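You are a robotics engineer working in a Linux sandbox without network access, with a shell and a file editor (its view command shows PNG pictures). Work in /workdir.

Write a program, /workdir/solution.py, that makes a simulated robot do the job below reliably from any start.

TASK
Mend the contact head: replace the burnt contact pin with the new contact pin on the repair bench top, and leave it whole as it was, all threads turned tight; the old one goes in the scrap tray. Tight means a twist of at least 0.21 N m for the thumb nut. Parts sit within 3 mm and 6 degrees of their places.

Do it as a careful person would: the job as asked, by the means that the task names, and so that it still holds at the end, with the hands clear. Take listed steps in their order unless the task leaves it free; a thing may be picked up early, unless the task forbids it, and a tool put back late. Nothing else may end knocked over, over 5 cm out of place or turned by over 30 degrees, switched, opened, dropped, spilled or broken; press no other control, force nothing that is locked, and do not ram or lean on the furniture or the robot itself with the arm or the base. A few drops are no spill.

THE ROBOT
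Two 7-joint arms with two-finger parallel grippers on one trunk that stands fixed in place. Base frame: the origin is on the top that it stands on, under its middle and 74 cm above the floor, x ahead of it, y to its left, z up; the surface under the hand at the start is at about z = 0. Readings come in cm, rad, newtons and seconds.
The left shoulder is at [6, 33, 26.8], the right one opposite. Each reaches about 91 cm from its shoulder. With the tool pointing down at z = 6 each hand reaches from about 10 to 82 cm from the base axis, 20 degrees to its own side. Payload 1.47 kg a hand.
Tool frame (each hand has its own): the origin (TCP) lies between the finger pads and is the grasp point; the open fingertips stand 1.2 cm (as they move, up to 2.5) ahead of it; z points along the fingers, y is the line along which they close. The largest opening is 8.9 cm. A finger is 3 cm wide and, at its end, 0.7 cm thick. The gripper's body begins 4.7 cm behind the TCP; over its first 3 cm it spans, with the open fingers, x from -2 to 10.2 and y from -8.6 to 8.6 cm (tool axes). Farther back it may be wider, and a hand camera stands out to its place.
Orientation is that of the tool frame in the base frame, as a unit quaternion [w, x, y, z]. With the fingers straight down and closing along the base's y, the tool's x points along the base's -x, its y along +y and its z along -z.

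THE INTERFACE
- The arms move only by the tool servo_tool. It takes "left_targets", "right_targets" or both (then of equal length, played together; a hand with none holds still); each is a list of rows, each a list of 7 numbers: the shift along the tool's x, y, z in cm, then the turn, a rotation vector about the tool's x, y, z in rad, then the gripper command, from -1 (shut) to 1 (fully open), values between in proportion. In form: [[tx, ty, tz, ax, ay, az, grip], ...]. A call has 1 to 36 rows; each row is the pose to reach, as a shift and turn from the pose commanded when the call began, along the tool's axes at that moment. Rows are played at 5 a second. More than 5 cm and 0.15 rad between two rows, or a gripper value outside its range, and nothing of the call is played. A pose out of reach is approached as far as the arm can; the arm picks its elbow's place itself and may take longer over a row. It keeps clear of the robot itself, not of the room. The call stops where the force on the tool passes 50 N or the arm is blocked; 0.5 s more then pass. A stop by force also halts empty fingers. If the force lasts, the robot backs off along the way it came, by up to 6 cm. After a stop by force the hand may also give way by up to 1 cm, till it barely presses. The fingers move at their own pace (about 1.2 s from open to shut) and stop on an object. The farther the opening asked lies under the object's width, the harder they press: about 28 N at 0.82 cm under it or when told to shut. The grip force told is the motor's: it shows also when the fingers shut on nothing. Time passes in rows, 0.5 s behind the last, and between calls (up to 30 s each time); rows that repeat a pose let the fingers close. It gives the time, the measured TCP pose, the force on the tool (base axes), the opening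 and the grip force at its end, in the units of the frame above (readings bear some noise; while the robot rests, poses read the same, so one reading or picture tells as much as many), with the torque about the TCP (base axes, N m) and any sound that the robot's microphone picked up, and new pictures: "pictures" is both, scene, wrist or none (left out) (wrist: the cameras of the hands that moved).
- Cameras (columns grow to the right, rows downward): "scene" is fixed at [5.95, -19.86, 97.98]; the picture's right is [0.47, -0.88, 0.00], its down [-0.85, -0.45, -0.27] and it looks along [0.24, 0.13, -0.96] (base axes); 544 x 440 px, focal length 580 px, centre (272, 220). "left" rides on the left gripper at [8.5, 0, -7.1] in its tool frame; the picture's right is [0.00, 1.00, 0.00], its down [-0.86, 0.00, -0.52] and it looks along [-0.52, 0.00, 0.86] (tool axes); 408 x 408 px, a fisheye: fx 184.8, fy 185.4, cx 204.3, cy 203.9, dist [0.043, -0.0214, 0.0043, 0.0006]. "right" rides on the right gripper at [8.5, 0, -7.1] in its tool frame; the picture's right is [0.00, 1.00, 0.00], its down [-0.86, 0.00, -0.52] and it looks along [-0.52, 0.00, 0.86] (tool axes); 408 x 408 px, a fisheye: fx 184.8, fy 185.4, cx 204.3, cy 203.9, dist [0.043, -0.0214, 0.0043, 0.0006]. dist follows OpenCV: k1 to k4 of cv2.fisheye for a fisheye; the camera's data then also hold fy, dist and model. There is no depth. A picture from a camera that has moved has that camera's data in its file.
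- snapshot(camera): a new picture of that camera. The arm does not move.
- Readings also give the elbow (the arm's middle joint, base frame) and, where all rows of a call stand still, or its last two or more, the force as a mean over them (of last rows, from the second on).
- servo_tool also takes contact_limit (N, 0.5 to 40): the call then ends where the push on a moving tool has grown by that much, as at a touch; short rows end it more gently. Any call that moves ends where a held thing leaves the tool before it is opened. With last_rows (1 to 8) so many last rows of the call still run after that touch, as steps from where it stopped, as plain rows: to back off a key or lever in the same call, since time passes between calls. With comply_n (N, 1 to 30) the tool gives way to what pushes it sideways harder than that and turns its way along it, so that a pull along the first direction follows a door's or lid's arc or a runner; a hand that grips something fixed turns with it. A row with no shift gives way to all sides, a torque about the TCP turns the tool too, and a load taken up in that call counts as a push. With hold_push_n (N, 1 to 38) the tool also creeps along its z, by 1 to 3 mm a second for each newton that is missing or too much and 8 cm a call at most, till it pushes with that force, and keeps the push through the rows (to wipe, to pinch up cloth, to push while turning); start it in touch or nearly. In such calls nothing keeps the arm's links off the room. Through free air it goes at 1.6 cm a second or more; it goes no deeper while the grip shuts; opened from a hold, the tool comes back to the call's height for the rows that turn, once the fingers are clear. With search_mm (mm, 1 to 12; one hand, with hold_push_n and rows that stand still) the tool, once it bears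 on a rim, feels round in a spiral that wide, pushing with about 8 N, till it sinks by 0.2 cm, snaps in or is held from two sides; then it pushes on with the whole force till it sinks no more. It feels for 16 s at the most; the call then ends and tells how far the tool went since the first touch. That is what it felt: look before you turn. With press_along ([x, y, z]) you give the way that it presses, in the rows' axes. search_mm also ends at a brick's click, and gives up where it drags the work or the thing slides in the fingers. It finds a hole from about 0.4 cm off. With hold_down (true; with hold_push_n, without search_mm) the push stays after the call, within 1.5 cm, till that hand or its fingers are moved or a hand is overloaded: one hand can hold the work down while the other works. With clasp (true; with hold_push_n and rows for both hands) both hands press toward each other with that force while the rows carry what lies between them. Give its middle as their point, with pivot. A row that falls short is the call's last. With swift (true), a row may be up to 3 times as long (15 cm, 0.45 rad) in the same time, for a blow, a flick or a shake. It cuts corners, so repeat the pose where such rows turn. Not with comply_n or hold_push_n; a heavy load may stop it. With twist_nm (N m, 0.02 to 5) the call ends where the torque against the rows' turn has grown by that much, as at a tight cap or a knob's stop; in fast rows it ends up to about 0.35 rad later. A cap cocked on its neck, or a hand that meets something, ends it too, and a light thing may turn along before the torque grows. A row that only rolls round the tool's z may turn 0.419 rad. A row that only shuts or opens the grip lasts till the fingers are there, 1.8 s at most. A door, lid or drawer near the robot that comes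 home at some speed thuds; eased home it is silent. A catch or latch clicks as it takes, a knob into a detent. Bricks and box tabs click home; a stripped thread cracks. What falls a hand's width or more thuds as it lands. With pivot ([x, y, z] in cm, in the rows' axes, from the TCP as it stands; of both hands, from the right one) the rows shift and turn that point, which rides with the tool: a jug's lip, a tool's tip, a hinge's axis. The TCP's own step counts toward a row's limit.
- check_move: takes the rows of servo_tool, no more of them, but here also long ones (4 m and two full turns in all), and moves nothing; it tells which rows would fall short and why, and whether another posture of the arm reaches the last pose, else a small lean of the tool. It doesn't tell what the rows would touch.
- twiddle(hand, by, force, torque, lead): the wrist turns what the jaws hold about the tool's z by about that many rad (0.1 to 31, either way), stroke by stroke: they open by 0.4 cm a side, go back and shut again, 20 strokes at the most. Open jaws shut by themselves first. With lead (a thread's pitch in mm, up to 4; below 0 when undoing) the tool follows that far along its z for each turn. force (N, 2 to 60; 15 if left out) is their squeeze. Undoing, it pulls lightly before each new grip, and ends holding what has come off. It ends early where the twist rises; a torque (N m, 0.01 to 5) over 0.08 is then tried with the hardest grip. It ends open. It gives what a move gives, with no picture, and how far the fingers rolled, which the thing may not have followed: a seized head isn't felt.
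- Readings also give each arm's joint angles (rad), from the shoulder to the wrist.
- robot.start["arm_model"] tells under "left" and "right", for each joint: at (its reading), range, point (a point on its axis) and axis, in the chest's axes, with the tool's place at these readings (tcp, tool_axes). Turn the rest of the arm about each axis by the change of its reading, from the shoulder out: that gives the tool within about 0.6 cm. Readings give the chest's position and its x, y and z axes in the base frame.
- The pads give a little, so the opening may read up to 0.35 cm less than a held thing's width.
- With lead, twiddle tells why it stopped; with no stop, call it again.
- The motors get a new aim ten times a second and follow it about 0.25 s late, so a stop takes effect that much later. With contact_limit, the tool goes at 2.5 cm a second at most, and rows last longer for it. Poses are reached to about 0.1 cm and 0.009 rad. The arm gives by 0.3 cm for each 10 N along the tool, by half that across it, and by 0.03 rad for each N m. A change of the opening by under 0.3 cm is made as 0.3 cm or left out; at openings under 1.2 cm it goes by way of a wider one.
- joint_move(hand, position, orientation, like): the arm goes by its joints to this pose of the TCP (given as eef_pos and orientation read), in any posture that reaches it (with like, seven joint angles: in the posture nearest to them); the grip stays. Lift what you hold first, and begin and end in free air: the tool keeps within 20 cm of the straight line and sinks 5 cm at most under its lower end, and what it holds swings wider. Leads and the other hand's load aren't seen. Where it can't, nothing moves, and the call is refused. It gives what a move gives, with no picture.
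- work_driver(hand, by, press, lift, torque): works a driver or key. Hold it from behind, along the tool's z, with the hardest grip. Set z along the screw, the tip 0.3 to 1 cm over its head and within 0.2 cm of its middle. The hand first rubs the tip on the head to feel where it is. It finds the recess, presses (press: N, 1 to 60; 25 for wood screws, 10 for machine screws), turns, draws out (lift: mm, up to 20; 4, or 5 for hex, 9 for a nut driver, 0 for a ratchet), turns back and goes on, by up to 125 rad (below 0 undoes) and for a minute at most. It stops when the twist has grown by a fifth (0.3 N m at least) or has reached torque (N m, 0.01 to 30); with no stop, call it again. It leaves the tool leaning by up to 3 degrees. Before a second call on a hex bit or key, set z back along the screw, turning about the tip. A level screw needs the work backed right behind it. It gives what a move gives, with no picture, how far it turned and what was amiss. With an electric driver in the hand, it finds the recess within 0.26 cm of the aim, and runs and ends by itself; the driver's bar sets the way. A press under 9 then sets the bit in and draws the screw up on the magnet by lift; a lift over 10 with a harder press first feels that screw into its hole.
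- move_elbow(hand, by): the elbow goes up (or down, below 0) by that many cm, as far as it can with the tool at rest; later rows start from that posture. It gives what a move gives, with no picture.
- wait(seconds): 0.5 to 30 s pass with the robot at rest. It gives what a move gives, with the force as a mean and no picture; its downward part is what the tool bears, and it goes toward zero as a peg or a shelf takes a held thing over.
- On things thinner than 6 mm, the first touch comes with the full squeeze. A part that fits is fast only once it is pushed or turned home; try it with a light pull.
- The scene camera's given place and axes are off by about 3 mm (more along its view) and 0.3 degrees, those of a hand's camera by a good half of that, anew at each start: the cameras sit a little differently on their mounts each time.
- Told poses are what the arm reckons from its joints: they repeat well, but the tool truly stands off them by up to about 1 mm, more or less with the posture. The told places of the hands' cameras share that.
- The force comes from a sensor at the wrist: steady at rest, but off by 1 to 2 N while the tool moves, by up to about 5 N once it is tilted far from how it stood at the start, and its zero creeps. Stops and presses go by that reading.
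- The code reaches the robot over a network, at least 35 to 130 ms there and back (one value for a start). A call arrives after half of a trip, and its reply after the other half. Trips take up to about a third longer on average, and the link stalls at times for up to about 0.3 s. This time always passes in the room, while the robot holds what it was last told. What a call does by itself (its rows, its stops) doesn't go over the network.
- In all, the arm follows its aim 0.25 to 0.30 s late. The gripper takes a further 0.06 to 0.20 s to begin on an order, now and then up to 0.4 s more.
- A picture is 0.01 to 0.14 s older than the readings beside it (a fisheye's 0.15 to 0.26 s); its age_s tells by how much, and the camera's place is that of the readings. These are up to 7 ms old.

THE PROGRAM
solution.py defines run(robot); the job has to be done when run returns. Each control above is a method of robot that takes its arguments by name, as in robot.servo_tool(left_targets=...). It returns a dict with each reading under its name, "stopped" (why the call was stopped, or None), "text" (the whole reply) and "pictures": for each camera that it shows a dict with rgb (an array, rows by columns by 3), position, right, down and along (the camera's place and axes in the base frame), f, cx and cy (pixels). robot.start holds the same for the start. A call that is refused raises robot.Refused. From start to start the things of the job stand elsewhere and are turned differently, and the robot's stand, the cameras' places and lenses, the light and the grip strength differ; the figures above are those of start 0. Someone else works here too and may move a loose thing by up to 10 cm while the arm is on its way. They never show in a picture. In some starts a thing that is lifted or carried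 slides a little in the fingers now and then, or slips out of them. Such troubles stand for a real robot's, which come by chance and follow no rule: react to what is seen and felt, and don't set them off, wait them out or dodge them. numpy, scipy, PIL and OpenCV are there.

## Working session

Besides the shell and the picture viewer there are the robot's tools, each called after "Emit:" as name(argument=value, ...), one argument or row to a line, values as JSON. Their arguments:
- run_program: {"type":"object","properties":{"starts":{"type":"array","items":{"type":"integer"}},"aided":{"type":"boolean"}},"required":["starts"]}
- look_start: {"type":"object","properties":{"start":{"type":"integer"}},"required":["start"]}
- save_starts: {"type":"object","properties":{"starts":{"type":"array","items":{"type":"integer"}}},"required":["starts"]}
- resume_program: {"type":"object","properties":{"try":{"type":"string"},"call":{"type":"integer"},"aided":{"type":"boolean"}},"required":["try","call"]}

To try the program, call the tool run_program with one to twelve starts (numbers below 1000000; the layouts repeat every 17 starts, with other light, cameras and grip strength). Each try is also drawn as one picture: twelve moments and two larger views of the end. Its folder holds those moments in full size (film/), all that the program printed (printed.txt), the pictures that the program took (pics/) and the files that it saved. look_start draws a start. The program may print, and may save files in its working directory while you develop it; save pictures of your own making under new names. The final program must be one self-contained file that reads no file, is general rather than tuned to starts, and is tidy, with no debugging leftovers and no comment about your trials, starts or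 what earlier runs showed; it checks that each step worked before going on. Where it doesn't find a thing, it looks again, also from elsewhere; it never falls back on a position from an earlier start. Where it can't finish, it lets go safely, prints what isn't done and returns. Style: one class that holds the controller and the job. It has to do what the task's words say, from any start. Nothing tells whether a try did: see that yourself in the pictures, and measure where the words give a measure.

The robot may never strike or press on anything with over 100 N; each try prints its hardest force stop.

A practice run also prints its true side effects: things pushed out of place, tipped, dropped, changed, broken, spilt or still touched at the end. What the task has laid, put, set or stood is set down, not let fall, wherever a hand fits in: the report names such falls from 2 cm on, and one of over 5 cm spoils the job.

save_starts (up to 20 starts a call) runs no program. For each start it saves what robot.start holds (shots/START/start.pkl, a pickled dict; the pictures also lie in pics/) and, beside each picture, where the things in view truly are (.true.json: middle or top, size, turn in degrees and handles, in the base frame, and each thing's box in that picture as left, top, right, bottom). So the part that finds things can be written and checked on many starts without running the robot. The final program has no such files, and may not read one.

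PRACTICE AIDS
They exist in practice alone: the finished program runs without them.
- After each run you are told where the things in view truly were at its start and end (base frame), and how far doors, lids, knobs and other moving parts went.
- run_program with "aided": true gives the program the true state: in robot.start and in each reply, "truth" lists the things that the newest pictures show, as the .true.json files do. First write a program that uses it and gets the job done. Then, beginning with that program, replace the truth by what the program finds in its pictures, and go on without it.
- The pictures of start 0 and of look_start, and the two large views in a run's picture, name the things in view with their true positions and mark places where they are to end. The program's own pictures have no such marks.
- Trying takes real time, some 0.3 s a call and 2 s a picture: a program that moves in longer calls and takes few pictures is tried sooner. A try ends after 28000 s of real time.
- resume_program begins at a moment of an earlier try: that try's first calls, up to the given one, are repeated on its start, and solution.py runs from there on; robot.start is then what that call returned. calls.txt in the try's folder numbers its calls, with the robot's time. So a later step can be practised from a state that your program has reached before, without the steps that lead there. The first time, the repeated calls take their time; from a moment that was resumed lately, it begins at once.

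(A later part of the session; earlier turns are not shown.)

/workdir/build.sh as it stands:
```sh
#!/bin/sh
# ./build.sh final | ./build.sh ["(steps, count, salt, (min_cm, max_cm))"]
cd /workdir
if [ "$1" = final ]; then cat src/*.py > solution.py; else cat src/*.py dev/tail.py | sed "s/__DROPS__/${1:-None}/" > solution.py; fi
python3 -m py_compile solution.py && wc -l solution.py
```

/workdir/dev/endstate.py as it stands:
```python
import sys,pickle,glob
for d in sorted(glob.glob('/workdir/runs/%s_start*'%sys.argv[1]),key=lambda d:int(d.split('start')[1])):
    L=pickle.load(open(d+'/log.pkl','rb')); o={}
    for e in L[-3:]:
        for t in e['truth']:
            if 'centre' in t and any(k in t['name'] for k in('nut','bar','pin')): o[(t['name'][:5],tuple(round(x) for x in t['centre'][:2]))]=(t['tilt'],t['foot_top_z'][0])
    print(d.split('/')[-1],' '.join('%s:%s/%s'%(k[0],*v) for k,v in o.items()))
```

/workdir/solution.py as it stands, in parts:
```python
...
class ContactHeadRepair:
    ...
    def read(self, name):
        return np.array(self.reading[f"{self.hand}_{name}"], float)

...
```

Emit:
run_program(
  starts=[1,14,19,23,24,117,5,25,131,132,133,134],
  aided=true,
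)

```text
start 1: the program ran to its end; ended at 782 s after 474 calls; force stops 0; side effects: none; picture: runs/036_start1/film.png
truly, at the start (base frame, cm): contact pin middle [24.0, -15.8, 6.3], turned -45.0 degrees; contact pin middle [26.0, -17.8, 6.3], turned -45.0 degrees; contact pin middle [45.1, -17.3, 3.1], turned -164.0 degrees; guide bar middle [26.0, -17.8, 6.1], turned -45.0 degrees; clamp bar middle [26.0, -17.8, 7.0], turned -45.0 degrees; thumb nut middle [20.6, -12.4, 8.1], turned -45.0 degrees; thumb nut middle [31.4, -23.2, 8.1], turned -45.0 degrees; burnt contact pin middle [28.0, -19.8, 6.3], turned -45.0 degrees; scrap tray top [19.0, 4.8, 0.4], turned -45.0 degrees; leaflet middle [44.3, 6.0, 13.3], turned -50.0 degrees; contact head body middle [26.0, -17.8, 4.6], turned -45.0 degrees; scrap tray middle [19.0, 4.8, 1.3], turned -45.0 degrees
truly, at the end (base frame, cm): contact pin middle [24.1, -15.9, 6.3], turned -45.0 degrees; contact pin middle [26.0, -17.9, 6.3], turned -45.0 degrees; contact pin middle [28.0, -19.9, 6.3], turned 150.0 degrees; guide bar middle [26.1, -17.9, 6.1], turned -45.0 degrees; clamp bar middle [26.1, -17.9, 7.0], turned -45.0 degrees; thumb nut middle [20.7, -12.5, 8.1], turned 97.0 degrees; thumb nut middle [31.4, -23.3, 8.1], turned 11.0 degrees; burnt contact pin middle [18.8, 4.8, 3.5], turned 5.0 degrees; scrap tray top [19.0, 4.8, 0.4], turned -45.0 degrees; contact head body middle [26.0, -17.9, 4.6], turned -45.0 degrees; scrap tray middle [19.0, 4.8, 1.3], turned -45.0 degrees; leaflet middle [44.3, 6.0, 13.3], turned -50.0 degrees
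the contact head is mended
calls 474 checks 71 pics 58 clock 781.8 real 1342

start 14: the program ran to its end; ended at 803 s after 477 calls; force stops 0; side effects: none; picture: runs/036_start14/film.png
truly, at the start (base frame, cm): contact pin middle [24.0, -15.8, 6.3], turned -45.0 degrees; contact pin middle [26.0, -17.8, 6.3], turned -45.0 degrees; contact pin middle [35.2, -8.6, 3.1], turned 141.0 degrees; guide bar middle [26.0, -17.8, 6.1], turned -45.0 degrees; clamp bar middle [26.0, -17.8, 7.0], turned -45.0 degrees; thumb nut middle [20.6, -12.4, 8.1], turned -45.0 degrees; thumb nut middle [31.4, -23.2, 8.1], turned -45.0 degrees; burnt contact pin middle [28.0, -19.8, 6.3], turned -45.0 degrees; scrap tray top [19.0, 4.8, 0.4], turned -45.0 degrees; leaflet middle [56.8, 1.0, 13.3], turned -48.0 degrees; contact head body middle [26.0, -17.8, 4.6], turned -45.0 degrees; scrap tray middle [19.0, 4.8, 1.3], turned -45.0 degrees
truly, at the end (base frame, cm): contact pin middle [24.1, -15.8, 6.3], turned -45.0 degrees; contact pin middle [26.1, -17.8, 6.3], turned -45.0 degrees; contact pin middle [28.0, -19.8, 6.3], turned 119.0 degrees; guide bar middle [26.1, -17.7, 6.1], turned -45.0 degrees; clamp bar middle [26.1, -17.8, 7.0], turned -45.0 degrees; thumb nut middle [20.7, -12.4, 8.1], turned 34.0 degrees; thumb nut middle [31.4, -23.2, 8.1], turned 16.0 degrees; burnt contact pin middle [18.9, 4.9, 3.5], turned 0.0 degrees; scrap tray top [19.0, 4.8, 0.4], turned -45.0 degrees; contact head body middle [26.0, -17.8, 4.6], turned -45.0 degrees; scrap tray middle [19.0, 4.8, 1.3], turned -45.0 degrees; leaflet middle [56.8, 1.0, 13.3], turned -48.0 degrees
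the contact head is mended
calls 477 checks 71 pics 62 clock 802.7 real 1295

start 19: the program ran to its end; ended at 811 s after 465 calls; force stops 0; side effects: none; picture: runs/036_start19/film.png
truly, at the start (base frame, cm): contact pin middle [20.8, 16.8, 6.3], turned -90.0 degrees; contact pin middle [20.8, 14.0, 6.3], turned -90.0 degrees; contact pin middle [19.0, -16.0, 3.1], turned 9.0 degrees; guide bar middle [20.8, 14.0, 6.1], turned -90.0 degrees; clamp bar middle [20.8, 14.0, 7.0], turned -90.0 degrees; thumb nut middle [20.8, 21.6, 8.1], turned -90.0 degrees; thumb nut middle [20.8, 6.4, 8.1], turned -90.0 degrees; burnt contact pin middle [20.8, 11.2, 6.3], turned -90.0 degrees; scrap tray top [31.8, 35.0, 0.4], turned -90.0 degrees; leaflet middle [56.1, 21.9, 13.3], turned -91.0 degrees; scrap tray middle [31.8, 35.0, 1.3], turned -90.0 degrees; contact head body middle [20.8, 14.0, 4.6], turned -90.0 degrees
truly, at the end (base frame, cm): contact pin middle [20.7, 16.8, 6.3], turned -90.0 degrees; contact pin middle [20.7, 14.0, 6.3], turned -90.0 degrees; contact pin middle [20.7, 11.1, 6.3], turned 33.0 degrees; guide bar middle [20.8, 13.9, 6.1], turned -90.0 degrees; clamp bar middle [20.7, 13.9, 7.0], turned -90.0 degrees; thumb nut middle [20.7, 21.6, 8.1], turned -4.0 degrees; thumb nut middle [20.7, 6.4, 8.1], turned 13.0 degrees; burnt contact pin middle [31.8, 34.9, 3.5], turned -22.0 degrees; scrap tray top [31.8, 35.0, 0.4], turned -90.0 degrees; contact head body middle [20.7, 14.0, 4.6], turned -90.0 degrees; scrap tray middle [31.8, 35.0, 1.3], turned -90.0 degrees; leaflet middle [56.1, 21.9, 13.3], turned -91.0 degrees
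the contact head is mended
calls 465 checks 71 pics 56 clock 810.9 real 1289

start 23: the program ran to its end; ended at 824 s after 481 calls; force stops 0; side effects: none; picture: runs/036_start23/film.png
truly, at the start (base frame, cm): contact pin middle [20.8, 16.8, 6.3], turned -90.0 degrees; contact pin middle [20.8, 14.0, 6.3], turned -90.0 degrees; contact pin middle [31.1, 17.6, 3.1], turned 174.0 degrees; guide bar middle [20.8, 14.0, 6.1], turned -90.0 degrees; clamp bar middle [20.8, 14.0, 7.0], turned -90.0 degrees; thumb nut middle [20.8, 21.6, 8.1], turned -90.0 degrees; thumb nut middle [20.8, 6.4, 8.1], turned -90.0 degrees; burnt contact pin middle [20.8, 11.2, 6.3], turned -90.0 degrees; scrap tray top [31.8, 35.0, 0.4], turned -90.0 degrees; leaflet middle [54.5, 5.5, 13.3], turned -81.0 degrees; scrap tray middle [31.8, 35.0, 1.3], turned -90.0 degrees; contact head body middle [20.8, 14.0, 4.6], turned -90.0 degrees
truly, at the end (base frame, cm): contact pin middle [20.8, 16.8, 6.3], turned -90.0 degrees; contact pin middle [20.8, 14.0, 6.3], turned -90.0 degrees; contact pin middle [20.8, 11.2, 6.3], turned 129.0 degrees; guide bar middle [20.7, 14.0, 6.1], turned -90.0 degrees; clamp bar middle [20.9, 13.9, 7.0], turned -90.0 degrees; thumb nut middle [20.8, 21.6, 8.1], turned -14.0 degrees; thumb nut middle [20.8, 6.4, 8.1], turned -29.0 degrees; burnt contact pin middle [31.8, 34.9, 3.5], turned -22.0 degrees; scrap tray top [31.8, 35.0, 0.4], turned -90.0 degrees; contact head body middle [20.8, 14.0, 4.6], turned -90.0 degrees; scrap tray middle [31.8, 35.0, 1.3], turned -90.0 degrees; leaflet middle [54.5, 5.5, 13.3], turned -81.0 degrees
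the contact head is mended
calls 481 checks 71 pics 62 clock 823.7 real 1344

start 24: the program ran to its end; ended at 831 s after 520 calls; force stops 0; side effects: none; picture: runs/036_start24/film.png
truly, at the start (base frame, cm): contact pin middle [17.0, -8.8, 6.3], turned -45.0 degrees; contact pin middle [18.9, -10.8, 6.3], turned -45.0 degrees; contact pin middle [33.0, -20.2, 3.1], turned 129.0 degrees; guide bar middle [18.9, -10.8, 6.1], turned -45.0 degrees; clamp bar middle [18.9, -10.8, 7.0], turned -45.0 degrees; thumb nut middle [13.6, -5.4, 8.1], turned -45.0 degrees; thumb nut middle [24.3, -16.1, 8.1], turned -45.0 degrees; burnt contact pin middle [20.9, -12.7, 6.3], turned -45.0 degrees; leaflet middle [44.1, 5.7, 13.3], turned -51.0 degrees; contact head body middle [18.9, -10.8, 4.6], turned -45.0 degrees
truly, at the end (base frame, cm): contact pin middle [16.9, -8.9, 6.3], turned -45.0 degrees; contact pin middle [18.9, -10.9, 6.3], turned -45.0 degrees; contact pin middle [20.8, -12.9, 6.3], turned 151.0 degrees; guide bar middle [18.9, -10.8, 6.1], turned -45.0 degrees; clamp bar middle [18.9, -10.9, 7.0], turned -45.0 degrees; thumb nut middle [13.5, -5.5, 8.1], turned 3.0 degrees; thumb nut middle [24.2, -16.3, 8.1], turned 70.0 degrees; burnt contact pin middle [11.8, 11.8, 3.5], turned -23.0 degrees; scrap tray top [11.9, 11.9, 0.4], turned -45.0 degrees; contact head body middle [18.9, -10.9, 4.6], turned -45.0 degrees; scrap tray middle [11.9, 11.9, 1.3], turned -45.0 degrees; leaflet middle [44.1, 5.7, 13.3], turned -51.0 degrees
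the clamp bar slipped out of the fingers; trying again
the contact head is mended
calls 520 checks 82 pics 67 clock 831.1 real 1365

start 117: the program ran to its end; ended at 776 s after 476 calls; force stops 0; side effects: none; picture: runs/036_start117/film.png
truly, at the start (base frame, cm): contact pin middle [20.8, -3.2, 6.3], turned -90.0 degrees; contact pin middle [20.8, -6.0, 6.3], turned -90.0 degrees; contact pin middle [10.7, -13.5, 3.1], turned -143.0 degrees; guide bar middle [20.8, -6.0, 6.1], turned -90.0 degrees; clamp bar middle [20.8, -6.0, 7.0], turned -90.0 degrees; thumb nut middle [20.8, 1.6, 8.1], turned -90.0 degrees; thumb nut middle [20.8, -13.6, 8.1], turned -90.0 degrees; burnt contact pin middle [20.8, -8.8, 6.3], turned -90.0 degrees; scrap tray top [34.1, -12.9, 0.4], turned 91.0 degrees; leaflet middle [54.4, -11.0, 13.3], turned -89.0 degrees; scrap tray middle [34.1, -12.9, 1.3], turned 91.0 degrees; contact head body middle [20.8, -6.0, 4.6], turned -90.0 degrees
truly, at the end (base frame, cm): contact pin middle [20.9, -3.2, 6.3], turned -89.0 degrees; contact pin middle [20.9, -6.0, 6.3], turned -89.0 degrees; contact pin middle [20.9, -8.8, 6.3], turned -164.0 degrees; guide bar middle [20.9, -6.0, 6.1], turned -90.0 degrees; clamp bar middle [20.9, -6.0, 7.0], turned -90.0 degrees; thumb nut middle [20.8, 1.6, 8.1], turned -77.0 degrees; thumb nut middle [20.9, -13.6, 8.1], turned 18.0 degrees; burnt contact pin middle [34.3, -12.8, 3.5], turned -112.0 degrees; scrap tray top [34.1, -12.9, 0.4], turned 91.0 degrees; contact head body middle [20.9, -6.0, 4.6], turned -90.0 degrees; scrap tray middle [34.1, -12.9, 1.3], turned 91.0 degrees; leaflet middle [54.4, -11.0, 13.3], turned -89.0 degrees
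the contact head is mended
calls 476 checks 71 pics 59 clock 776.1 real 1246

start 5: the program ran to its end; ended at 838 s after 512 calls; force stops 0; side effects: none; picture: runs/036_start5/film.png
truly, at the start (base frame, cm): contact pin middle [24.0, -15.8, 6.3], turned -45.0 degrees; contact pin middle [26.0, -17.8, 6.3], turned -45.0 degrees; contact pin middle [40.8, -25.9, 3.1], turned -115.0 degrees; guide bar middle [26.0, -17.8, 6.1], turned -45.0 degrees; clamp bar middle [26.0, -17.8, 7.0], turned -45.0 degrees; thumb nut middle [20.6, -12.4, 8.1], turned -45.0 degrees; thumb nut middle [31.4, -23.2, 8.1], turned -45.0 degrees; burnt contact pin middle [28.0, -19.8, 6.3], turned -45.0 degrees; scrap tray top [19.0, 4.8, 0.4], turned -45.0 degrees; leaflet middle [54.2, -1.0, 13.3], turned -53.0 degrees; contact head body middle [26.0, -17.8, 4.6], turned -45.0 degrees; scrap tray middle [19.0, 4.8, 1.3], turned -45.0 degrees
truly, at the end (base frame, cm): contact pin middle [24.1, -16.1, 6.3], turned -45.0 degrees; contact pin middle [26.0, -18.1, 6.3], turned -45.0 degrees; contact pin middle [28.0, -20.0, 6.3], turned -93.0 degrees; guide bar middle [26.1, -18.1, 6.1], turned -45.0 degrees; clamp bar middle [26.1, -18.1, 7.0], turned -45.0 degrees; thumb nut middle [20.7, -12.7, 8.1], turned 21.0 degrees; thumb nut middle [31.4, -23.4, 8.1], turned -7.0 degrees; burnt contact pin middle [18.7, 4.7, 3.5], turned 0.0 degrees; scrap tray top [19.0, 4.9, 0.4], turned -45.0 degrees; contact head body middle [26.1, -18.1, 4.6], turned -45.0 degrees; scrap tray middle [19.0, 4.9, 1.3], turned -45.0 degrees; leaflet middle [54.2, -1.0, 13.3], turned -53.0 degrees
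the clamp bar slipped out of the fingers; trying again
the contact head is mended
calls 512 checks 81 pics 63 clock 837.8 real 1401

start 25: the program ran to its end; ended at 795 s after 485 calls; force stops 0; side effects: none; picture: runs/036_start25/film.png
truly, at the start (base frame, cm): contact pin middle [15.8, 11.8, 6.3], turned -90.0 degrees; contact pin middle [15.8, 9.0, 6.3], turned -90.0 degrees; contact pin middle [23.5, -22.7, 3.1], turned 78.0 degrees; guide bar middle [15.8, 9.0, 6.1], turned -90.0 degrees; clamp bar middle [15.8, 9.0, 7.0], turned -90.0 degrees; thumb nut middle [15.8, 16.6, 8.1], turned -90.0 degrees; thumb nut middle [15.8, 1.4, 8.1], turned -90.0 degrees; burnt contact pin middle [15.8, 6.2, 6.3], turned -90.0 degrees; scrap tray top [26.8, 30.0, 0.4], turned -90.0 degrees; leaflet middle [52.1, 1.2, 13.3], turned -90.0 degrees; scrap tray middle [26.8, 30.0, 1.3], turned -90.0 degrees; contact head body middle [15.8, 9.0, 4.6], turned -90.0 degrees
truly, at the end (base frame, cm): contact pin middle [15.8, 11.8, 6.3], turned -90.0 degrees; contact pin middle [15.8, 9.0, 6.3], turned -90.0 degrees; contact pin middle [15.8, 6.2, 6.3], turned 78.0 degrees; guide bar middle [15.8, 8.9, 6.1], turned -90.0 degrees; clamp bar middle [15.8, 9.0, 7.0], turned -90.0 degrees; thumb nut middle [15.7, 16.6, 8.1], turned -16.0 degrees; thumb nut middle [15.8, 1.4, 8.1], turned -86.0 degrees; burnt contact pin middle [26.9, 29.9, 3.5], turned -22.0 degrees; scrap tray top [26.8, 30.0, 0.4], turned -90.0 degrees; contact head body middle [15.8, 9.0, 4.6], turned -90.0 degrees; scrap tray middle [26.8, 30.0, 1.3], turned -90.0 degrees; leaflet middle [52.1, 1.2, 13.3], turned -90.0 degrees
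the contact head is mended
calls 485 checks 71 pics 62 clock 794.9 real 1331

start 131: the program ran to its end; ended at 784 s after 480 calls; force stops 0; side effects: none; picture: runs/036_start131/film.png
truly, at the start (base frame, cm): contact pin middle [24.0, -15.8, 6.3], turned -45.0 degrees; contact pin middle [26.0, -17.8, 6.3], turned -45.0 degrees; contact pin middle [38.8, -24.2, 3.1], turned 22.0 degrees; guide bar middle [26.0, -17.8, 6.1], turned -45.0 degrees; clamp bar middle [26.0, -17.8, 7.0], turned -45.0 degrees; thumb nut middle [20.6, -12.4, 8.1], turned -45.0 degrees; thumb nut middle [31.4, -23.2, 8.1], turned -45.0 degrees; burnt contact pin middle [28.0, -19.8, 6.3], turned -45.0 degrees; scrap tray top [19.0, 4.8, 0.4], turned -45.0 degrees; leaflet middle [46.7, 0.9, 13.3], turned -46.0 degrees; contact head body middle [26.0, -17.8, 4.6], turned -45.0 degrees; scrap tray middle [19.0, 4.8, 1.3], turned -45.0 degrees
truly, at the end (base frame, cm): contact pin middle [24.1, -15.9, 6.3], turned -45.0 degrees; contact pin middle [26.1, -17.9, 6.3], turned -45.0 degrees; contact pin middle [28.1, -19.8, 6.3], turned 22.0 degrees; guide bar middle [26.2, -17.9, 6.1], turned -45.0 degrees; clamp bar middle [26.1, -17.9, 7.0], turned -45.0 degrees; thumb nut middle [20.7, -12.5, 8.1], turned -128.0 degrees; thumb nut middle [31.5, -23.3, 8.1], turned -1.0 degrees; burnt contact pin middle [18.8, 4.8, 3.5], turned 0.0 degrees; scrap tray top [19.0, 4.8, 0.4], turned -45.0 degrees; contact head body middle [26.1, -17.9, 4.6], turned -45.0 degrees; leaflet middle [46.7, 0.9, 13.3], turned -46.0 degrees; scrap tray middle [19.0, 4.8, 1.3], turned -45.0 degrees
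the contact head is mended
calls 480 checks 72 pics 60 clock 783.9 real 1318

start 132: the program ran to its end; ended at 792 s after 473 calls; force stops 0; side effects: none; picture: runs/036_start132/film.png
truly, at the start (base frame, cm): contact pin middle [20.8, 16.8, 6.3], turned -90.0 degrees; contact pin middle [20.8, 14.0, 6.3], turned -90.0 degrees; contact pin middle [23.6, -9.3, 3.1], turned -167.0 degrees; guide bar middle [20.8, 14.0, 6.1], turned -90.0 degrees; clamp bar middle [20.8, 14.0, 7.0], turned -90.0 degrees; thumb nut middle [20.8, 21.6, 8.1], turned -90.0 degrees; thumb nut middle [20.8, 6.4, 8.1], turned -90.0 degrees; burnt contact pin middle [20.8, 11.2, 6.3], turned -90.0 degrees; scrap tray top [31.8, 35.0, 0.4], turned -90.0 degrees; leaflet middle [55.3, 19.9, 13.3], turned -95.0 degrees; contact head body middle [20.8, 14.0, 4.6], turned -90.0 degrees; scrap tray middle [31.8, 35.0, 1.3], turned -90.0 degrees
truly, at the end (base frame, cm): contact pin middle [20.8, 16.9, 6.3], turned -90.0 degrees; contact pin middle [20.7, 14.1, 6.3], turned -90.0 degrees; contact pin middle [20.8, 11.3, 6.3], turned -166.0 degrees; guide bar middle [20.8, 14.1, 6.1], turned -90.0 degrees; clamp bar middle [20.8, 14.1, 7.0], turned -90.0 degrees; thumb nut middle [20.7, 21.6, 8.1], turned 1.0 degrees; thumb nut middle [20.7, 6.4, 8.1], turned 14.0 degrees; burnt contact pin middle [31.8, 35.0, 3.5], turned -22.0 degrees; scrap tray top [31.8, 35.0, 0.4], turned -90.0 degrees; contact head body middle [20.7, 14.0, 4.6], turned -90.0 degrees; scrap tray middle [31.8, 35.0, 1.3], turned -90.0 degrees; leaflet middle [55.3, 19.9, 13.3], turned -95.0 degrees
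the contact head is mended
calls 473 checks 72 pics 58 clock 792.2 real 1301

start 133: the program ran to its end; ended at 835 s after 496 calls; force stops 0; side effects: none; picture: runs/036_start133/film.png
truly, at the start (base frame, cm): contact pin middle [24.0, -15.8, 6.3], turned -45.0 degrees; contact pin middle [26.0, -17.8, 6.3], turned -45.0 degrees; contact pin middle [35.2, -8.6, 3.1], turned 141.0 degrees; guide bar middle [26.0, -17.8, 6.1], turned -45.0 degrees; clamp bar middle [26.0, -17.8, 7.0], turned -45.0 degrees; thumb nut middle [20.6, -12.4, 8.1], turned -45.0 degrees; thumb nut middle [31.4, -23.2, 8.1], turned -45.0 degrees; burnt contact pin middle [28.0, -19.8, 6.3], turned -45.0 degrees; scrap tray top [19.0, 4.8, 0.4], turned -45.0 degrees; leaflet middle [56.8, 1.0, 13.3], turned -48.0 degrees; contact head body middle [26.0, -17.8, 4.6], turned -45.0 degrees; scrap tray middle [19.0, 4.8, 1.3], turned -45.0 degrees
truly, at the end (base frame, cm): contact pin middle [24.1, -16.2, 6.3], turned -45.0 degrees; contact pin middle [26.1, -18.1, 6.3], turned -45.0 degrees; contact pin middle [28.1, -20.1, 6.3], turned 118.0 degrees; guide bar middle [26.2, -18.1, 6.1], turned -45.0 degrees; clamp bar middle [26.2, -18.1, 7.0], turned -45.0 degrees; thumb nut middle [20.7, -12.8, 8.1], turned 53.0 degrees; thumb nut middle [31.5, -23.5, 8.1], turned -3.0 degrees; burnt contact pin middle [18.6, 4.8, 3.5], turned 1.0 degrees; scrap tray top [19.0, 4.8, 0.4], turned -45.0 degrees; contact head body middle [26.1, -18.1, 4.6], turned -45.0 degrees; scrap tray middle [19.0, 4.8, 1.3], turned -45.0 degrees; leaflet middle [56.8, 1.0, 13.3], turned -48.0 degrees
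the contact head is mended
calls 496 checks 73 pics 64 clock 834.6 real 1352

start 134: the program ran to its end; ended at 821 s after 481 calls; force stops 0; side effects: none; picture: runs/036_start134/film.png
truly, at the start (base frame, cm): contact pin middle [20.8, -3.2, 6.3], turned -90.0 degrees; contact pin middle [20.8, -6.0, 6.3], turned -90.0 degrees; contact pin middle [10.7, -13.5, 3.1], turned -143.0 degrees; guide bar middle [20.8, -6.0, 6.1], turned -90.0 degrees; clamp bar middle [20.8, -6.0, 7.0], turned -90.0 degrees; thumb nut middle [20.8, 1.6, 8.1], turned -90.0 degrees; thumb nut middle [20.8, -13.6, 8.1], turned -90.0 degrees; burnt contact pin middle [20.8, -8.8, 6.3], turned -90.0 degrees; scrap tray top [34.1, -12.9, 0.4], turned 91.0 degrees; leaflet middle [54.4, -11.0, 13.3], turned -89.0 degrees; scrap tray middle [34.1, -12.9, 1.3], turned 91.0 degrees; contact head body middle [20.8, -6.0, 4.6], turned -90.0 degrees
truly, at the end (base frame, cm): contact pin middle [20.9, -3.4, 6.3], turned -90.0 degrees; contact pin middle [20.9, -6.2, 6.3], turned -90.0 degrees; contact pin middle [20.9, -9.0, 6.3], turned -166.0 degrees; guide bar middle [20.9, -6.2, 6.1], turned -90.0 degrees; clamp bar middle [20.9, -6.1, 7.0], turned -90.0 degrees; thumb nut middle [20.9, 1.4, 8.1], turned -78.0 degrees; thumb nut middle [20.9, -13.8, 8.1], turned -18.0 degrees; burnt contact pin middle [34.3, -12.8, 3.5], turned -112.0 degrees; scrap tray top [34.1, -12.9, 0.4], turned 91.0 degrees; contact head body middle [20.9, -6.2, 4.6], turned -90.0 degrees; scrap tray middle [34.1, -12.9, 1.3], turned 91.0 degrees; leaflet middle [54.4, -11.0, 13.3], turned -89.0 degrees
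the contact head is mended
calls 481 checks 73 pics 59 clock 820.6 real 1389
```

```bash
cd /workdir; for f in runs/036_*/trace.txt; do echo -n "$(grep -c '> line_up new pin' $f)/$(grep -c 'it sank' $f)/$(grep -c '> line_up nut' $f) "; done; echo; grep -h "first touch" runs/036_*/trace.txt | cut -c1-70,95-260 | sed 's/row 2.*(.the/ /' ; python3 dev/endstate.py 036 | cut -c1-130; sed -n '/> screw_on nut/,/> carry/p' runs/036_start133/trace.txt | grep "servo" | tail -8 | cut -c1-170
```

```text
1/1/2 1/1/2 1/0/3 1/1/2 1/0/2 1/0/2 1/1/2 1/0/2 1/1/2 1/0/2 1/1/2 1/0/2 
      #242 404 servo 2 [28.1, -19.84, 8.95] F [-1.0, 0.3, 0.7] Tz 0.0 .7 1.24    right tool went since the first touch', [0.02, 0.06, -0.01])
      #241 400 servo 2 [20.94, -8.95, 8.99] F [-0.4, 0.1, 0.5] Tz 0.01 0.7 -0.33    right tool went since the first touch', [0.04, -0.15, 0.0])
      #243 413 servo 2 [20.76, 11.43, 9.01] F [-0.6, -0.1, 1.2] Tz 0.00.7 -0.86    left tool went since the first touch', [-0.04, 0.19, 0.03])
      #234 405 servo 2 [27.93, -19.66, 8.95] F [0.3, -1.6, -0.1] Tz -00.1 0.7 -1.72    right tool went since the first touch', [-0.13, 0.03, 0.02])
      #242 423 servo 2 [20.79, 11.32, 8.95] F [0.1, 0.0, 1.0] Tz 0.01 7 -0.83    left tool went since the first touch', [0.0, 0.27, -1.8])
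      #242 413 servo 2 [15.79, 6.34, 8.86] F [0.5, 0.6, 0.9] Tz 0.0 ga -0.41    left tool went since the first touch', [0.0, 0.28, -1.81])
036_start1 conta:0/3.2 conta:0/3.2 conta:0/3.2 guide:0/5.6 clamp:0/6.6 thumb:0/7.4 thumb:0/7.4 burnt:0/0.4
036_start5 conta:0/3.2 conta:0/3.2 conta:0/3.2 guide:0/5.6 clamp:0/6.6 thumb:0/7.4 thumb:0/7.4 burnt:0/0.4
036_start14 conta:0/3.2 conta:0/3.2 conta:0/3.2 guide:0/5.6 clamp:0/6.6 thumb:0/7.4 thumb:0/7.4 burnt:0/0.4
036_start19 conta:0/3.2 conta:0/3.2 conta:0/3.2 guide:0/5.6 clamp:0/6.6 thumb:0/7.4 thumb:0/7.4 burnt:0/0.4
036_start23 conta:0/3.2 conta:0/3.2 conta:0/3.2 guide:0/5.6 clamp:0/6.6 thumb:0/7.4 thumb:0/7.4 burnt:0/0.4
036_start24 conta:0/3.2 conta:0/3.2 conta:0/3.2 guide:0/5.6 clamp:0/6.6 thumb:0/7.4 thumb:0/7.4 burnt:0/0.4
036_start25 conta:0/3.2 conta:0/3.2 conta:0/3.2 guide:0/5.6 clamp:0/6.6 thumb:0/7.4 thumb:0/7.4 burnt:0/0.4
036_start117 conta:0/3.2 conta:0/3.2 conta:0/3.2 guide:0/5.6 clamp:0/6.6 thumb:0/7.4 thumb:0/7.4 burnt:0/0.4
036_start131 conta:0/3.2 conta:0/3.2 conta:0/3.2 guide:0/5.6 clamp:0/6.6 thumb:0/7.4 thumb:0/7.4 burnt:0/0.4
036_start132 conta:0/3.2 conta:0/3.2 conta:0/3.2 guide:0/5.6 clamp:0/6.6 thumb:0/7.4 thumb:0/7.4 burnt:0/0.4
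036_start133 conta:0/3.2 conta:0/3.2 conta:0/3.2 guide:0/5.6 clamp:0/6.6 thumb:0/7.4 thumb:0/7.4 burnt:0/0.4
036_start134 conta:0/3.2 conta:0/3.2 conta:0/3.2 guide:0/5.6 clamp:0/6.6 thumb:0/7.4 thumb:0/7.4 burnt:0/0.4
  #479 817 servo 15 [26.22, -18.23, 17.03] F [-0.2, 0.2, 0.0] Tz 0.03 gap 4.32 0.0 J5-7 0.8 1.4 0.90 
  #480 818 servo 1 [26.16, -18.34, 16.99] F [-0.2, 0.2, 0.0] Tz 0.02 gap 4.32 0.1 J5-7 0.8 1.4 0.91 
  #485 823 servo 15 [26.2, -18.32, 16.97] F [-0.2, -0.3, -0.1] Tz 0.02 gap 4.32 0.0 J5-7 0.5 1.2 -0.44 
  #486 824 servo 1 [26.21, -18.31, 16.98] F [-0.1, -0.2, -0.1] Tz 0.02 gap 4.32 0.1 J5-7 0.5 1.2 -0.44 
  #491 830 servo 15 [26.13, -18.29, 17.02] F [0.0, -0.2, -0.3] Tz 0.02 gap 4.32 0.0 J5-7 0.2 1.1 -1.80 
  #492 830 servo 1 [26.14, -18.27, 17.05] F [-0.1, 0.2, -0.3] Tz 0.02 gap 4.32 0.0 J5-7 0.2 1.1 -1.80 
  #495 834 servo 3 [26.13, -18.27, 17.05] F [-0.1, 0.2, -0.2] Tz 0.03 gap 5.64 0.2 J5-7 0.2 1.1 -1.80 
  #496 835 servo 2 [26.17, -18.28, 20.03] F [-0.2, -0.4, -0.3] Tz 0.02 gap 5.64 0.0 J5-7 0.2 1.2 -1.79 
```

```bash
cd /workdir; ./build.sh final; grep -n "truth\|open(\|pickle\|DROPS\|start [0-9]\|trace" solution.py; awk 'length>120' solution.py; python3 - <<'E'
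import ast,re
s=open('/workdir/solution.py').read(); t=ast.parse(s)
names=[n.name for n in ast.walk(t) if isinstance(n,ast.FunctionDef)]+[x.id for n in t.body if isinstance(n,ast.Assign) for tg in n.targets for x in ast.walk(tg) if isinstance(x,ast.Name)]
print('unused:',[n for n in names if len(re.findall(r'\b'+n+r'\b',s))<2])
print([n.name for n in t.body if isinstance(n,ast.ClassDef)])
E
tail -22 solution.py; md5sum solution.py; cp solution.py dev/final_037.py
```

```text
1587 solution.py
134:    return np.linalg.norm(step[:3, 3]), np.arccos(np.clip((np.trace(step) - 2) / 2, -1, 1))
unused: ['__init__']
['ContactHeadRepair']
        """Set down whatever is held, on free bench or else right below, and take the hand clear."""
        try:
            if self.held:
                self.park(self.held)
        except (RuntimeError, InterruptedError):
            part, self.held = self.held, None
            if part:
                self.lift(-self.aim[2, 3], step=0.3, contact_limit=3)
        self.set_gap(min(FULL_GAP, self.read("finger_gap") + 1.3))
        self.lift(max(0.5, 20.0 - self.aim[2, 3]))

    def run(self):
        try:
            self.mend()
        except (RuntimeError, InterruptedError, self.robot.Refused) as trouble:
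            print(f"stopped: {trouble}")
        self.withdraw()
        print("not done: " + "; ".join(self.undone) if self.undone else "the contact head is mended")


def run(robot):
    ContactHeadRepair(robot).run()
812c36dad35915e0ceabe6781dbc408b  solution.py
```

Emit:
run_program(
  starts=[204,205,206,207,208,209,210,211,212,213,214,215],
)

```text
start 204: the program ran to its end; ended at 826 s after 522 calls; force stops 0; side effects: none; picture: runs/037_start204/film.png
truly, at the start (base frame, cm): contact pin middle [24.0, -15.8, 6.3], turned -45.0 degrees; contact pin middle [26.0, -17.8, 6.3], turned -45.0 degrees; contact pin middle [45.5, -11.5, 3.1], turned -67.0 degrees; guide bar middle [26.0, -17.8, 6.1], turned -45.0 degrees; clamp bar middle [26.0, -17.8, 7.0], turned -45.0 degrees; thumb nut middle [20.6, -12.4, 8.1], turned -45.0 degrees; thumb nut middle [31.4, -23.2, 8.1], turned -45.0 degrees; burnt contact pin middle [28.0, -19.8, 6.3], turned -45.0 degrees; scrap tray top [19.0, 4.8, 0.4], turned -45.0 degrees; leaflet middle [55.3, 3.8, 13.3], turned -49.0 degrees; contact head body middle [26.0, -17.8, 4.6], turned -45.0 degrees; scrap tray middle [19.0, 4.8, 1.3], turned -45.0 degrees
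truly, at the end (base frame, cm): contact pin middle [23.9, -16.0, 6.3], turned -45.0 degrees; contact pin middle [25.9, -17.9, 6.3], turned -45.0 degrees; contact pin middle [27.9, -19.9, 6.3], turned -66.0 degrees; guide bar middle [26.0, -17.9, 6.1], turned -45.0 degrees; clamp bar middle [26.0, -17.9, 7.0], turned -45.0 degrees; thumb nut middle [20.5, -12.6, 8.1], turned 46.0 degrees; thumb nut middle [31.3, -23.3, 8.1], turned 33.0 degrees; burnt contact pin middle [18.8, 4.8, 3.5], turned -15.0 degrees; scrap tray top [19.0, 4.8, 0.4], turned -45.0 degrees; contact head body middle [25.9, -18.0, 4.6], turned -45.0 degrees; scrap tray middle [19.0, 4.8, 1.3], turned -45.0 degrees; leaflet middle [55.3, 3.8, 13.3], turned -49.0 degrees
the guide bar slipped out of the fingers; trying again
the contact head is mended

start 205: the simulator could not run this start; take another

start 206: the program ran to its end; ended at 812 s after 475 calls; force stops 0; side effects: none; picture: runs/037_start206/film.png
truly, at the start (base frame, cm): contact pin middle [20.8, 16.8, 6.3], turned -90.0 degrees; contact pin middle [20.8, 14.0, 6.3], turned -90.0 degrees; contact pin middle [19.0, -16.0, 3.1], turned 9.0 degrees; guide bar middle [20.8, 14.0, 6.1], turned -90.0 degrees; clamp bar middle [20.8, 14.0, 7.0], turned -90.0 degrees; thumb nut middle [20.8, 21.6, 8.1], turned -90.0 degrees; thumb nut middle [20.8, 6.4, 8.1], turned -90.0 degrees; burnt contact pin middle [20.8, 11.2, 6.3], turned -90.0 degrees; scrap tray top [31.8, 35.0, 0.4], turned -90.0 degrees; scrap tray middle [31.8, 35.0, 1.3], turned -90.0 degrees; leaflet middle [56.1, 21.9, 13.3], turned -91.0 degrees; contact head body middle [20.8, 14.0, 4.6], turned -90.0 degrees
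truly, at the end (base frame, cm): contact pin middle [20.8, 16.8, 6.3], turned -90.0 degrees; contact pin middle [20.8, 14.0, 6.3], turned -90.0 degrees; contact pin middle [20.8, 11.2, 6.3], turned 32.0 degrees; guide bar middle [20.8, 14.0, 6.1], turned -90.0 degrees; clamp bar middle [20.9, 14.0, 7.0], turned -90.0 degrees; thumb nut middle [20.8, 21.6, 8.1], turned 3.0 degrees; thumb nut middle [20.8, 6.4, 8.1], turned -33.0 degrees; burnt contact pin middle [31.9, 34.9, 3.5], turned -22.0 degrees; scrap tray top [31.8, 35.0, 0.4], turned -90.0 degrees; contact head body middle [20.8, 14.0, 4.6], turned -90.0 degrees; scrap tray middle [31.8, 35.0, 1.3], turned -90.0 degrees; leaflet middle [56.1, 21.9, 13.3], turned -91.0 degrees
the contact head is mended

start 207: the program ran to its end; ended at 777 s after 477 calls; force stops 0; side effects: none; picture: runs/037_start207/film.png
truly, at the start (base frame, cm): contact pin middle [20.8, 16.8, 6.3], turned -90.0 degrees; contact pin middle [20.8, 14.0, 6.3], turned -90.0 degrees; contact pin middle [20.1, -9.5, 3.1], turned 131.0 degrees; guide bar middle [20.8, 14.0, 6.1], turned -90.0 degrees; clamp bar middle [20.8, 14.0, 7.0], turned -90.0 degrees; thumb nut middle [20.8, 21.6, 8.1], turned -90.0 degrees; thumb nut middle [20.8, 6.4, 8.1], turned -90.0 degrees; burnt contact pin middle [20.8, 11.2, 6.3], turned -90.0 degrees; scrap tray top [31.8, 35.0, 0.4], turned -90.0 degrees; leaflet middle [51.5, 16.1, 13.3], turned -98.0 degrees; scrap tray middle [31.8, 35.0, 1.3], turned -90.0 degrees; contact head body middle [20.8, 14.0, 4.6], turned -90.0 degrees
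truly, at the end (base frame, cm): contact pin middle [20.7, 16.8, 6.3], turned -90.0 degrees; contact pin middle [20.7, 14.0, 6.3], turned -90.0 degrees; contact pin middle [20.7, 11.2, 6.3], turned 131.0 degrees; guide bar middle [20.7, 14.0, 6.1], turned -90.0 degrees; clamp bar middle [20.7, 13.9, 7.0], turned -90.0 degrees; thumb nut middle [20.7, 21.6, 8.1], turned 25.0 degrees; thumb nut middle [20.7, 6.4, 8.1], turned -33.0 degrees; burnt contact pin middle [31.7, 34.9, 3.5], turned -23.0 degrees; scrap tray top [31.9, 35.0, 0.4], turned -90.0 degrees; contact head body middle [20.7, 14.0, 4.6], turned -90.0 degrees; scrap tray middle [31.9, 35.0, 1.3], turned -90.0 degrees; leaflet middle [51.5, 16.1, 13.3], turned -98.0 degrees
the contact head is mended

start 208: the program ran to its end; ended at 848 s after 494 calls; force stops 0; side effects: none; picture: runs/037_start208/film.png
truly, at the start (base frame, cm): contact pin middle [26.6, 18.4, 6.3], turned -135.0 degrees; contact pin middle [24.6, 16.4, 6.3], turned -135.0 degrees; contact pin middle [18.8, -14.6, 3.1], turned -23.0 degrees; guide bar middle [24.6, 16.4, 6.1], turned -135.0 degrees; clamp bar middle [24.6, 16.4, 7.0], turned -135.0 degrees; thumb nut middle [30.0, 21.8, 8.1], turned -135.0 degrees; thumb nut middle [19.2, 11.0, 8.1], turned -135.0 degrees; burnt contact pin middle [22.6, 14.4, 6.3], turned -135.0 degrees; scrap tray top [47.2, 23.5, 0.4], turned -135.0 degrees; leaflet middle [54.8, 1.5, 13.3], turned -147.0 degrees; contact head body middle [24.6, 16.4, 4.6], turned -135.0 degrees; scrap tray middle [47.2, 23.5, 1.3], turned -135.0 degrees
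truly, at the end (base frame, cm): contact pin middle [26.6, 18.4, 6.3], turned -135.0 degrees; contact pin middle [24.6, 16.4, 6.3], turned -135.0 degrees; contact pin middle [22.6, 14.5, 6.3], turned -1.0 degrees; guide bar middle [24.6, 16.4, 6.1], turned -136.0 degrees; clamp bar middle [24.6, 16.4, 7.0], turned -136.0 degrees; thumb nut middle [30.0, 21.8, 8.1], turned -108.0 degrees; thumb nut middle [19.2, 11.1, 8.1], turned -2.0 degrees; burnt contact pin middle [47.2, 23.6, 3.5], turned -90.0 degrees; scrap tray top [47.3, 23.5, 0.4], turned -135.0 degrees; contact head body middle [24.6, 16.4, 4.6], turned -135.0 degrees; scrap tray middle [47.3, 23.5, 1.3], turned -135.0 degrees; leaflet middle [54.8, 1.5, 13.3], turned -147.0 degrees
the contact head is mended

start 209: the program ran to its end; ended at 799 s after 486 calls; force stops 0; side effects: none; picture: runs/037_start209/film.png
truly, at the start (base frame, cm): contact pin middle [24.0, -15.8, 6.3], turned -45.0 degrees; contact pin middle [26.0, -17.8, 6.3], turned -45.0 degrees; contact pin middle [40.8, -25.9, 3.1], turned -115.0 degrees; guide bar middle [26.0, -17.8, 6.1], turned -45.0 degrees; clamp bar middle [26.0, -17.8, 7.0], turned -45.0 degrees; thumb nut middle [20.6, -12.4, 8.1], turned -45.0 degrees; thumb nut middle [31.4, -23.2, 8.1], turned -45.0 degrees; burnt contact pin middle [28.0, -19.8, 6.3], turned -45.0 degrees; scrap tray top [19.0, 4.8, 0.4], turned -45.0 degrees; leaflet middle [54.2, -1.0, 13.3], turned -53.0 degrees; contact head body middle [26.0, -17.8, 4.6], turned -45.0 degrees; scrap tray middle [19.0, 4.8, 1.3], turned -45.0 degrees
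truly, at the end (base frame, cm): contact pin middle [23.7, -15.9, 6.3], turned -46.0 degrees; contact pin middle [25.6, -17.9, 6.3], turned -46.0 degrees; contact pin middle [27.6, -19.9, 6.3], turned -92.0 degrees; guide bar middle [25.6, -17.8, 6.1], turned -46.0 degrees; clamp bar middle [25.6, -17.8, 7.0], turned -46.0 degrees; thumb nut middle [20.4, -12.4, 8.1], turned 33.0 degrees; thumb nut middle [30.9, -23.3, 8.1], turned -52.0 degrees; burnt contact pin middle [18.8, 4.9, 3.5], turned 0.0 degrees; scrap tray top [19.0, 4.8, 0.4], turned -45.0 degrees; contact head body middle [25.6, -17.9, 4.6], turned -46.0 degrees; scrap tray middle [19.0, 4.8, 1.3], turned -45.0 degrees; leaflet middle [54.2, -1.0, 13.3], turned -53.0 degrees
the contact head is mended

start 210: the program ran to its end; ended at 825 s after 480 calls; force stops 0; side effects: none; picture: runs/037_start210/film.png
truly, at the start (base frame, cm): contact pin middle [20.8, 16.8, 6.3], turned -90.0 degrees; contact pin middle [20.8, 14.0, 6.3], turned -90.0 degrees; contact pin middle [31.1, 17.6, 3.1], turned 174.0 degrees; guide bar middle [20.8, 14.0, 6.1], turned -90.0 degrees; clamp bar middle [20.8, 14.0, 7.0], turned -90.0 degrees; thumb nut middle [20.8, 21.6, 8.1], turned -90.0 degrees; thumb nut middle [20.8, 6.4, 8.1], turned -90.0 degrees; burnt contact pin middle [20.8, 11.2, 6.3], turned -90.0 degrees; scrap tray top [31.8, 35.0, 0.4], turned -90.0 degrees; leaflet middle [54.5, 5.5, 13.3], turned -81.0 degrees; scrap tray middle [31.8, 35.0, 1.3], turned -90.0 degrees; contact head body middle [20.8, 14.0, 4.6], turned -90.0 degrees
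truly, at the end (base frame, cm): contact pin middle [20.8, 16.8, 6.3], turned -90.0 degrees; contact pin middle [20.8, 14.0, 6.3], turned -90.0 degrees; contact pin middle [20.8, 11.2, 6.3], turned 129.0 degrees; guide bar middle [20.8, 14.0, 6.1], turned -90.0 degrees; clamp bar middle [20.8, 14.0, 7.0], turned -90.0 degrees; thumb nut middle [20.8, 21.6, 8.1], turned -13.0 degrees; thumb nut middle [20.8, 6.4, 8.1], turned -31.0 degrees; burnt contact pin middle [31.8, 35.0, 3.5], turned -22.0 degrees; scrap tray top [31.8, 35.0, 0.4], turned -90.0 degrees; contact head body middle [20.8, 14.0, 4.6], turned -90.0 degrees; scrap tray middle [31.8, 35.0, 1.3], turned -90.0 degrees; leaflet middle [54.5, 5.5, 13.3], turned -81.0 degrees
the contact head is mended

start 211: the program ran to its end; ended at 808 s after 472 calls; force stops 0; side effects: none; picture: runs/037_start211/film.png
truly, at the start (base frame, cm): contact pin middle [17.0, -8.8, 6.3], turned -45.0 degrees; contact pin middle [18.9, -10.8, 6.3], turned -45.0 degrees; contact pin middle [33.0, -20.2, 3.1], turned 129.0 degrees; guide bar middle [18.9, -10.8, 6.1], turned -45.0 degrees; clamp bar middle [18.9, -10.8, 7.0], turned -45.0 degrees; thumb nut middle [13.6, -5.4, 8.1], turned -45.0 degrees; thumb nut middle [24.3, -16.1, 8.1], turned -45.0 degrees; burnt contact pin middle [20.9, -12.7, 6.3], turned -45.0 degrees; scrap tray top [11.9, 11.9, 0.4], turned -45.0 degrees; leaflet middle [44.1, 5.7, 13.3], turned -51.0 degrees; contact head body middle [18.9, -10.8, 4.6], turned -45.0 degrees
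truly, at the end (base frame, cm): contact pin middle [17.0, -8.7, 6.3], turned -45.0 degrees; contact pin middle [19.0, -10.7, 6.3], turned -45.0 degrees; contact pin middle [21.0, -12.7, 6.3], turned 178.0 degrees; guide bar middle [19.0, -10.7, 6.1], turned -45.0 degrees; clamp bar middle [19.0, -10.7, 7.0], turned -45.0 degrees; thumb nut middle [13.6, -5.3, 8.1], turned -6.0 degrees; thumb nut middle [24.3, -16.1, 8.1], turned 71.0 degrees; burnt contact pin middle [11.9, 12.0, 3.5], turned -22.0 degrees; scrap tray top [11.9, 11.9, 0.4], turned -45.0 degrees; contact head body middle [19.0, -10.7, 4.6], turned -45.0 degrees; scrap tray middle [11.9, 11.9, 1.3], turned -45.0 degrees; leaflet middle [44.1, 5.7, 13.3], turned -51.0 degrees
the contact head is mended

start 212: the program ran to its end; ended at 790 s after 480 calls; force stops 0; side effects: none; picture: runs/037_start212/film.png
truly, at the start (base frame, cm): contact pin middle [15.8, 11.8, 6.3], turned -90.0 degrees; contact pin middle [15.8, 9.0, 6.3], turned -90.0 degrees; contact pin middle [23.5, -22.7, 3.1], turned 78.0 degrees; guide bar middle [15.8, 9.0, 6.1], turned -90.0 degrees; clamp bar middle [15.8, 9.0, 7.0], turned -90.0 degrees; thumb nut middle [15.8, 16.6, 8.1], turned -90.0 degrees; thumb nut middle [15.8, 1.4, 8.1], turned -90.0 degrees; burnt contact pin middle [15.8, 6.2, 6.3], turned -90.0 degrees; scrap tray top [26.8, 30.0, 0.4], turned -90.0 degrees; leaflet middle [52.1, 1.2, 13.3], turned -90.0 degrees; scrap tray middle [26.8, 30.0, 1.3], turned -90.0 degrees; contact head body middle [15.8, 9.0, 4.6], turned -90.0 degrees
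truly, at the end (base frame, cm): contact pin middle [15.8, 11.8, 6.3], turned -90.0 degrees; contact pin middle [15.8, 9.0, 6.3], turned -90.0 degrees; contact pin middle [15.8, 6.2, 6.3], turned 78.0 degrees; guide bar middle [15.8, 8.9, 6.1], turned -90.0 degrees; clamp bar middle [15.9, 8.9, 7.0], turned -90.0 degrees; thumb nut middle [15.8, 16.6, 8.1], turned -13.0 degrees; thumb nut middle [15.8, 1.4, 8.1], turned -86.0 degrees; burnt contact pin middle [26.8, 30.0, 3.5], turned -22.0 degrees; scrap tray top [26.8, 30.0, 0.4], turned -90.0 degrees; contact head body middle [15.8, 9.0, 4.6], turned -90.0 degrees; scrap tray middle [26.8, 30.0, 1.3], turned -90.0 degrees; leaflet middle [52.1, 1.2, 13.3], turned -90.0 degrees
the contact head is mended

start 213: the program ran to its end; ended at 836 s after 505 calls; force stops 0; side effects: none; picture: runs/037_start213/film.png
truly, at the start (base frame, cm): contact pin middle [24.0, -15.8, 6.3], turned -45.0 degrees; contact pin middle [26.0, -17.8, 6.3], turned -45.0 degrees; contact pin middle [38.7, -12.2, 3.1], turned -84.0 degrees; guide bar middle [26.0, -17.8, 6.1], turned -45.0 degrees; clamp bar middle [26.0, -17.8, 7.0], turned -45.0 degrees; thumb nut middle [20.6, -12.4, 8.1], turned -45.0 degrees; thumb nut middle [31.4, -23.2, 8.1], turned -45.0 degrees; burnt contact pin middle [28.0, -19.8, 6.3], turned -45.0 degrees; scrap tray top [19.0, 4.8, 0.4], turned -45.0 degrees; leaflet middle [50.1, 2.4, 13.3], turned -47.0 degrees; contact head body middle [26.0, -17.8, 4.6], turned -45.0 degrees; scrap tray middle [19.0, 4.8, 1.3], turned -45.0 degrees
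truly, at the end (base frame, cm): contact pin middle [24.0, -16.2, 6.3], turned -45.0 degrees; contact pin middle [26.0, -18.2, 6.3], turned -45.0 degrees; contact pin middle [28.0, -20.2, 6.3], turned -96.0 degrees; guide bar middle [26.0, -18.2, 6.1], turned -45.0 degrees; clamp bar middle [26.1, -18.1, 7.0], turned -45.0 degrees; thumb nut middle [20.6, -12.8, 8.1], turned -14.0 degrees; thumb nut middle [31.4, -23.5, 8.1], turned 35.0 degrees; burnt contact pin middle [18.8, 4.7, 3.5], turned 0.0 degrees; scrap tray top [19.0, 4.8, 0.4], turned -45.0 degrees; contact head body middle [26.0, -18.2, 4.6], turned -45.0 degrees; scrap tray middle [19.0, 4.8, 1.3], turned -45.0 degrees; leaflet middle [50.1, 2.4, 13.3], turned -47.0 degrees
the contact head is mended

start 214: the program ran to its end; ended at 950 s after 595 calls; force stops 0; side effects: none; picture: runs/037_start214/film.png
truly, at the start (base frame, cm): contact pin middle [24.0, -15.8, 6.3], turned -45.0 degrees; contact pin middle [26.0, -17.8, 6.3], turned -45.0 degrees; contact pin middle [38.2, -14.9, 3.1], turned -25.0 degrees; guide bar middle [26.0, -17.8, 6.1], turned -45.0 degrees; clamp bar middle [26.0, -17.8, 7.0], turned -45.0 degrees; thumb nut middle [20.6, -12.4, 8.1], turned -45.0 degrees; thumb nut middle [31.4, -23.2, 8.1], turned -45.0 degrees; burnt contact pin middle [28.0, -19.8, 6.3], turned -45.0 degrees; scrap tray top [19.0, 4.8, 0.4], turned -45.0 degrees; leaflet middle [56.7, 2.1, 13.3], turned -44.0 degrees; contact head body middle [26.0, -17.8, 4.6], turned -45.0 degrees; scrap tray middle [19.0, 4.8, 1.3], turned -45.0 degrees
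truly, at the end (base frame, cm): contact pin middle [23.9, -16.0, 6.3], turned -45.0 degrees; contact pin middle [25.9, -17.9, 6.3], turned -45.0 degrees; contact pin middle [28.0, -19.9, 6.3], turned -25.0 degrees; guide bar middle [25.9, -17.9, 6.1], turned -45.0 degrees; clamp bar middle [25.9, -17.9, 7.0], turned -45.0 degrees; thumb nut middle [20.5, -12.6, 8.1], turned 30.0 degrees; thumb nut middle [31.3, -23.3, 8.1], turned -132.0 degrees; burnt contact pin middle [18.9, 4.8, 3.5], turned 0.0 degrees; scrap tray top [19.0, 4.8, 0.4], turned -45.0 degrees; contact head body middle [25.9, -17.9, 4.6], turned -45.0 degrees; scrap tray middle [19.0, 4.8, 1.3], turned -45.0 degrees; leaflet middle [56.7, 2.1, 13.3], turned -44.0 degrees
the nut slipped out of the fingers; trying again
the contact head is mended

start 215: the program ran to its end; ended at 1375 s after 915 calls; force stops 0; side effects: none; picture: runs/037_start215/film.png
truly, at the start (base frame, cm): contact pin middle [17.0, -8.8, 6.3], turned -45.0 degrees; contact pin middle [18.9, -10.8, 6.3], turned -45.0 degrees; contact pin middle [29.2, -25.2, 3.1], turned -7.0 degrees; guide bar middle [18.9, -10.8, 6.1], turned -45.0 degrees; clamp bar middle [18.9, -10.8, 7.0], turned -45.0 degrees; thumb nut middle [13.6, -5.4, 8.1], turned -45.0 degrees; thumb nut middle [24.3, -16.1, 8.1], turned -45.0 degrees; burnt contact pin middle [20.9, -12.7, 6.3], turned -45.0 degrees; leaflet middle [43.6, 0.0, 13.3], turned -31.0 degrees; contact head body middle [18.9, -10.8, 4.6], turned -45.0 degrees
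truly, at the end (base frame, cm): contact pin middle [16.8, -9.0, 6.3], turned -46.0 degrees; contact pin middle [18.7, -11.0, 6.3], turned -46.0 degrees; contact pin middle [20.7, -13.0, 6.3], turned 31.0 degrees; guide bar middle [18.7, -11.0, 6.1], turned -46.0 degrees; clamp bar middle [18.7, -11.0, 7.0], turned -46.0 degrees; thumb nut middle [13.4, -5.5, 8.1], turned 13.0 degrees; thumb nut middle [24.0, -16.5, 8.1], turned -175.0 degrees; burnt contact pin middle [11.8, 11.8, 3.5], turned -22.0 degrees; scrap tray top [11.9, 11.9, 0.4], turned -45.0 degrees; contact head body middle [18.7, -11.0, 4.6], turned -46.0 degrees; leaflet middle [43.6, 0.0, 13.3], turned -31.0 degrees; scrap tray middle [11.9, 11.9, 1.3], turned -45.0 degrees
the nut slipped out of the fingers; trying again
the nut slipped out of the fingers; trying again
the nut slipped out of the fingers; trying again
the contact head is mended
```

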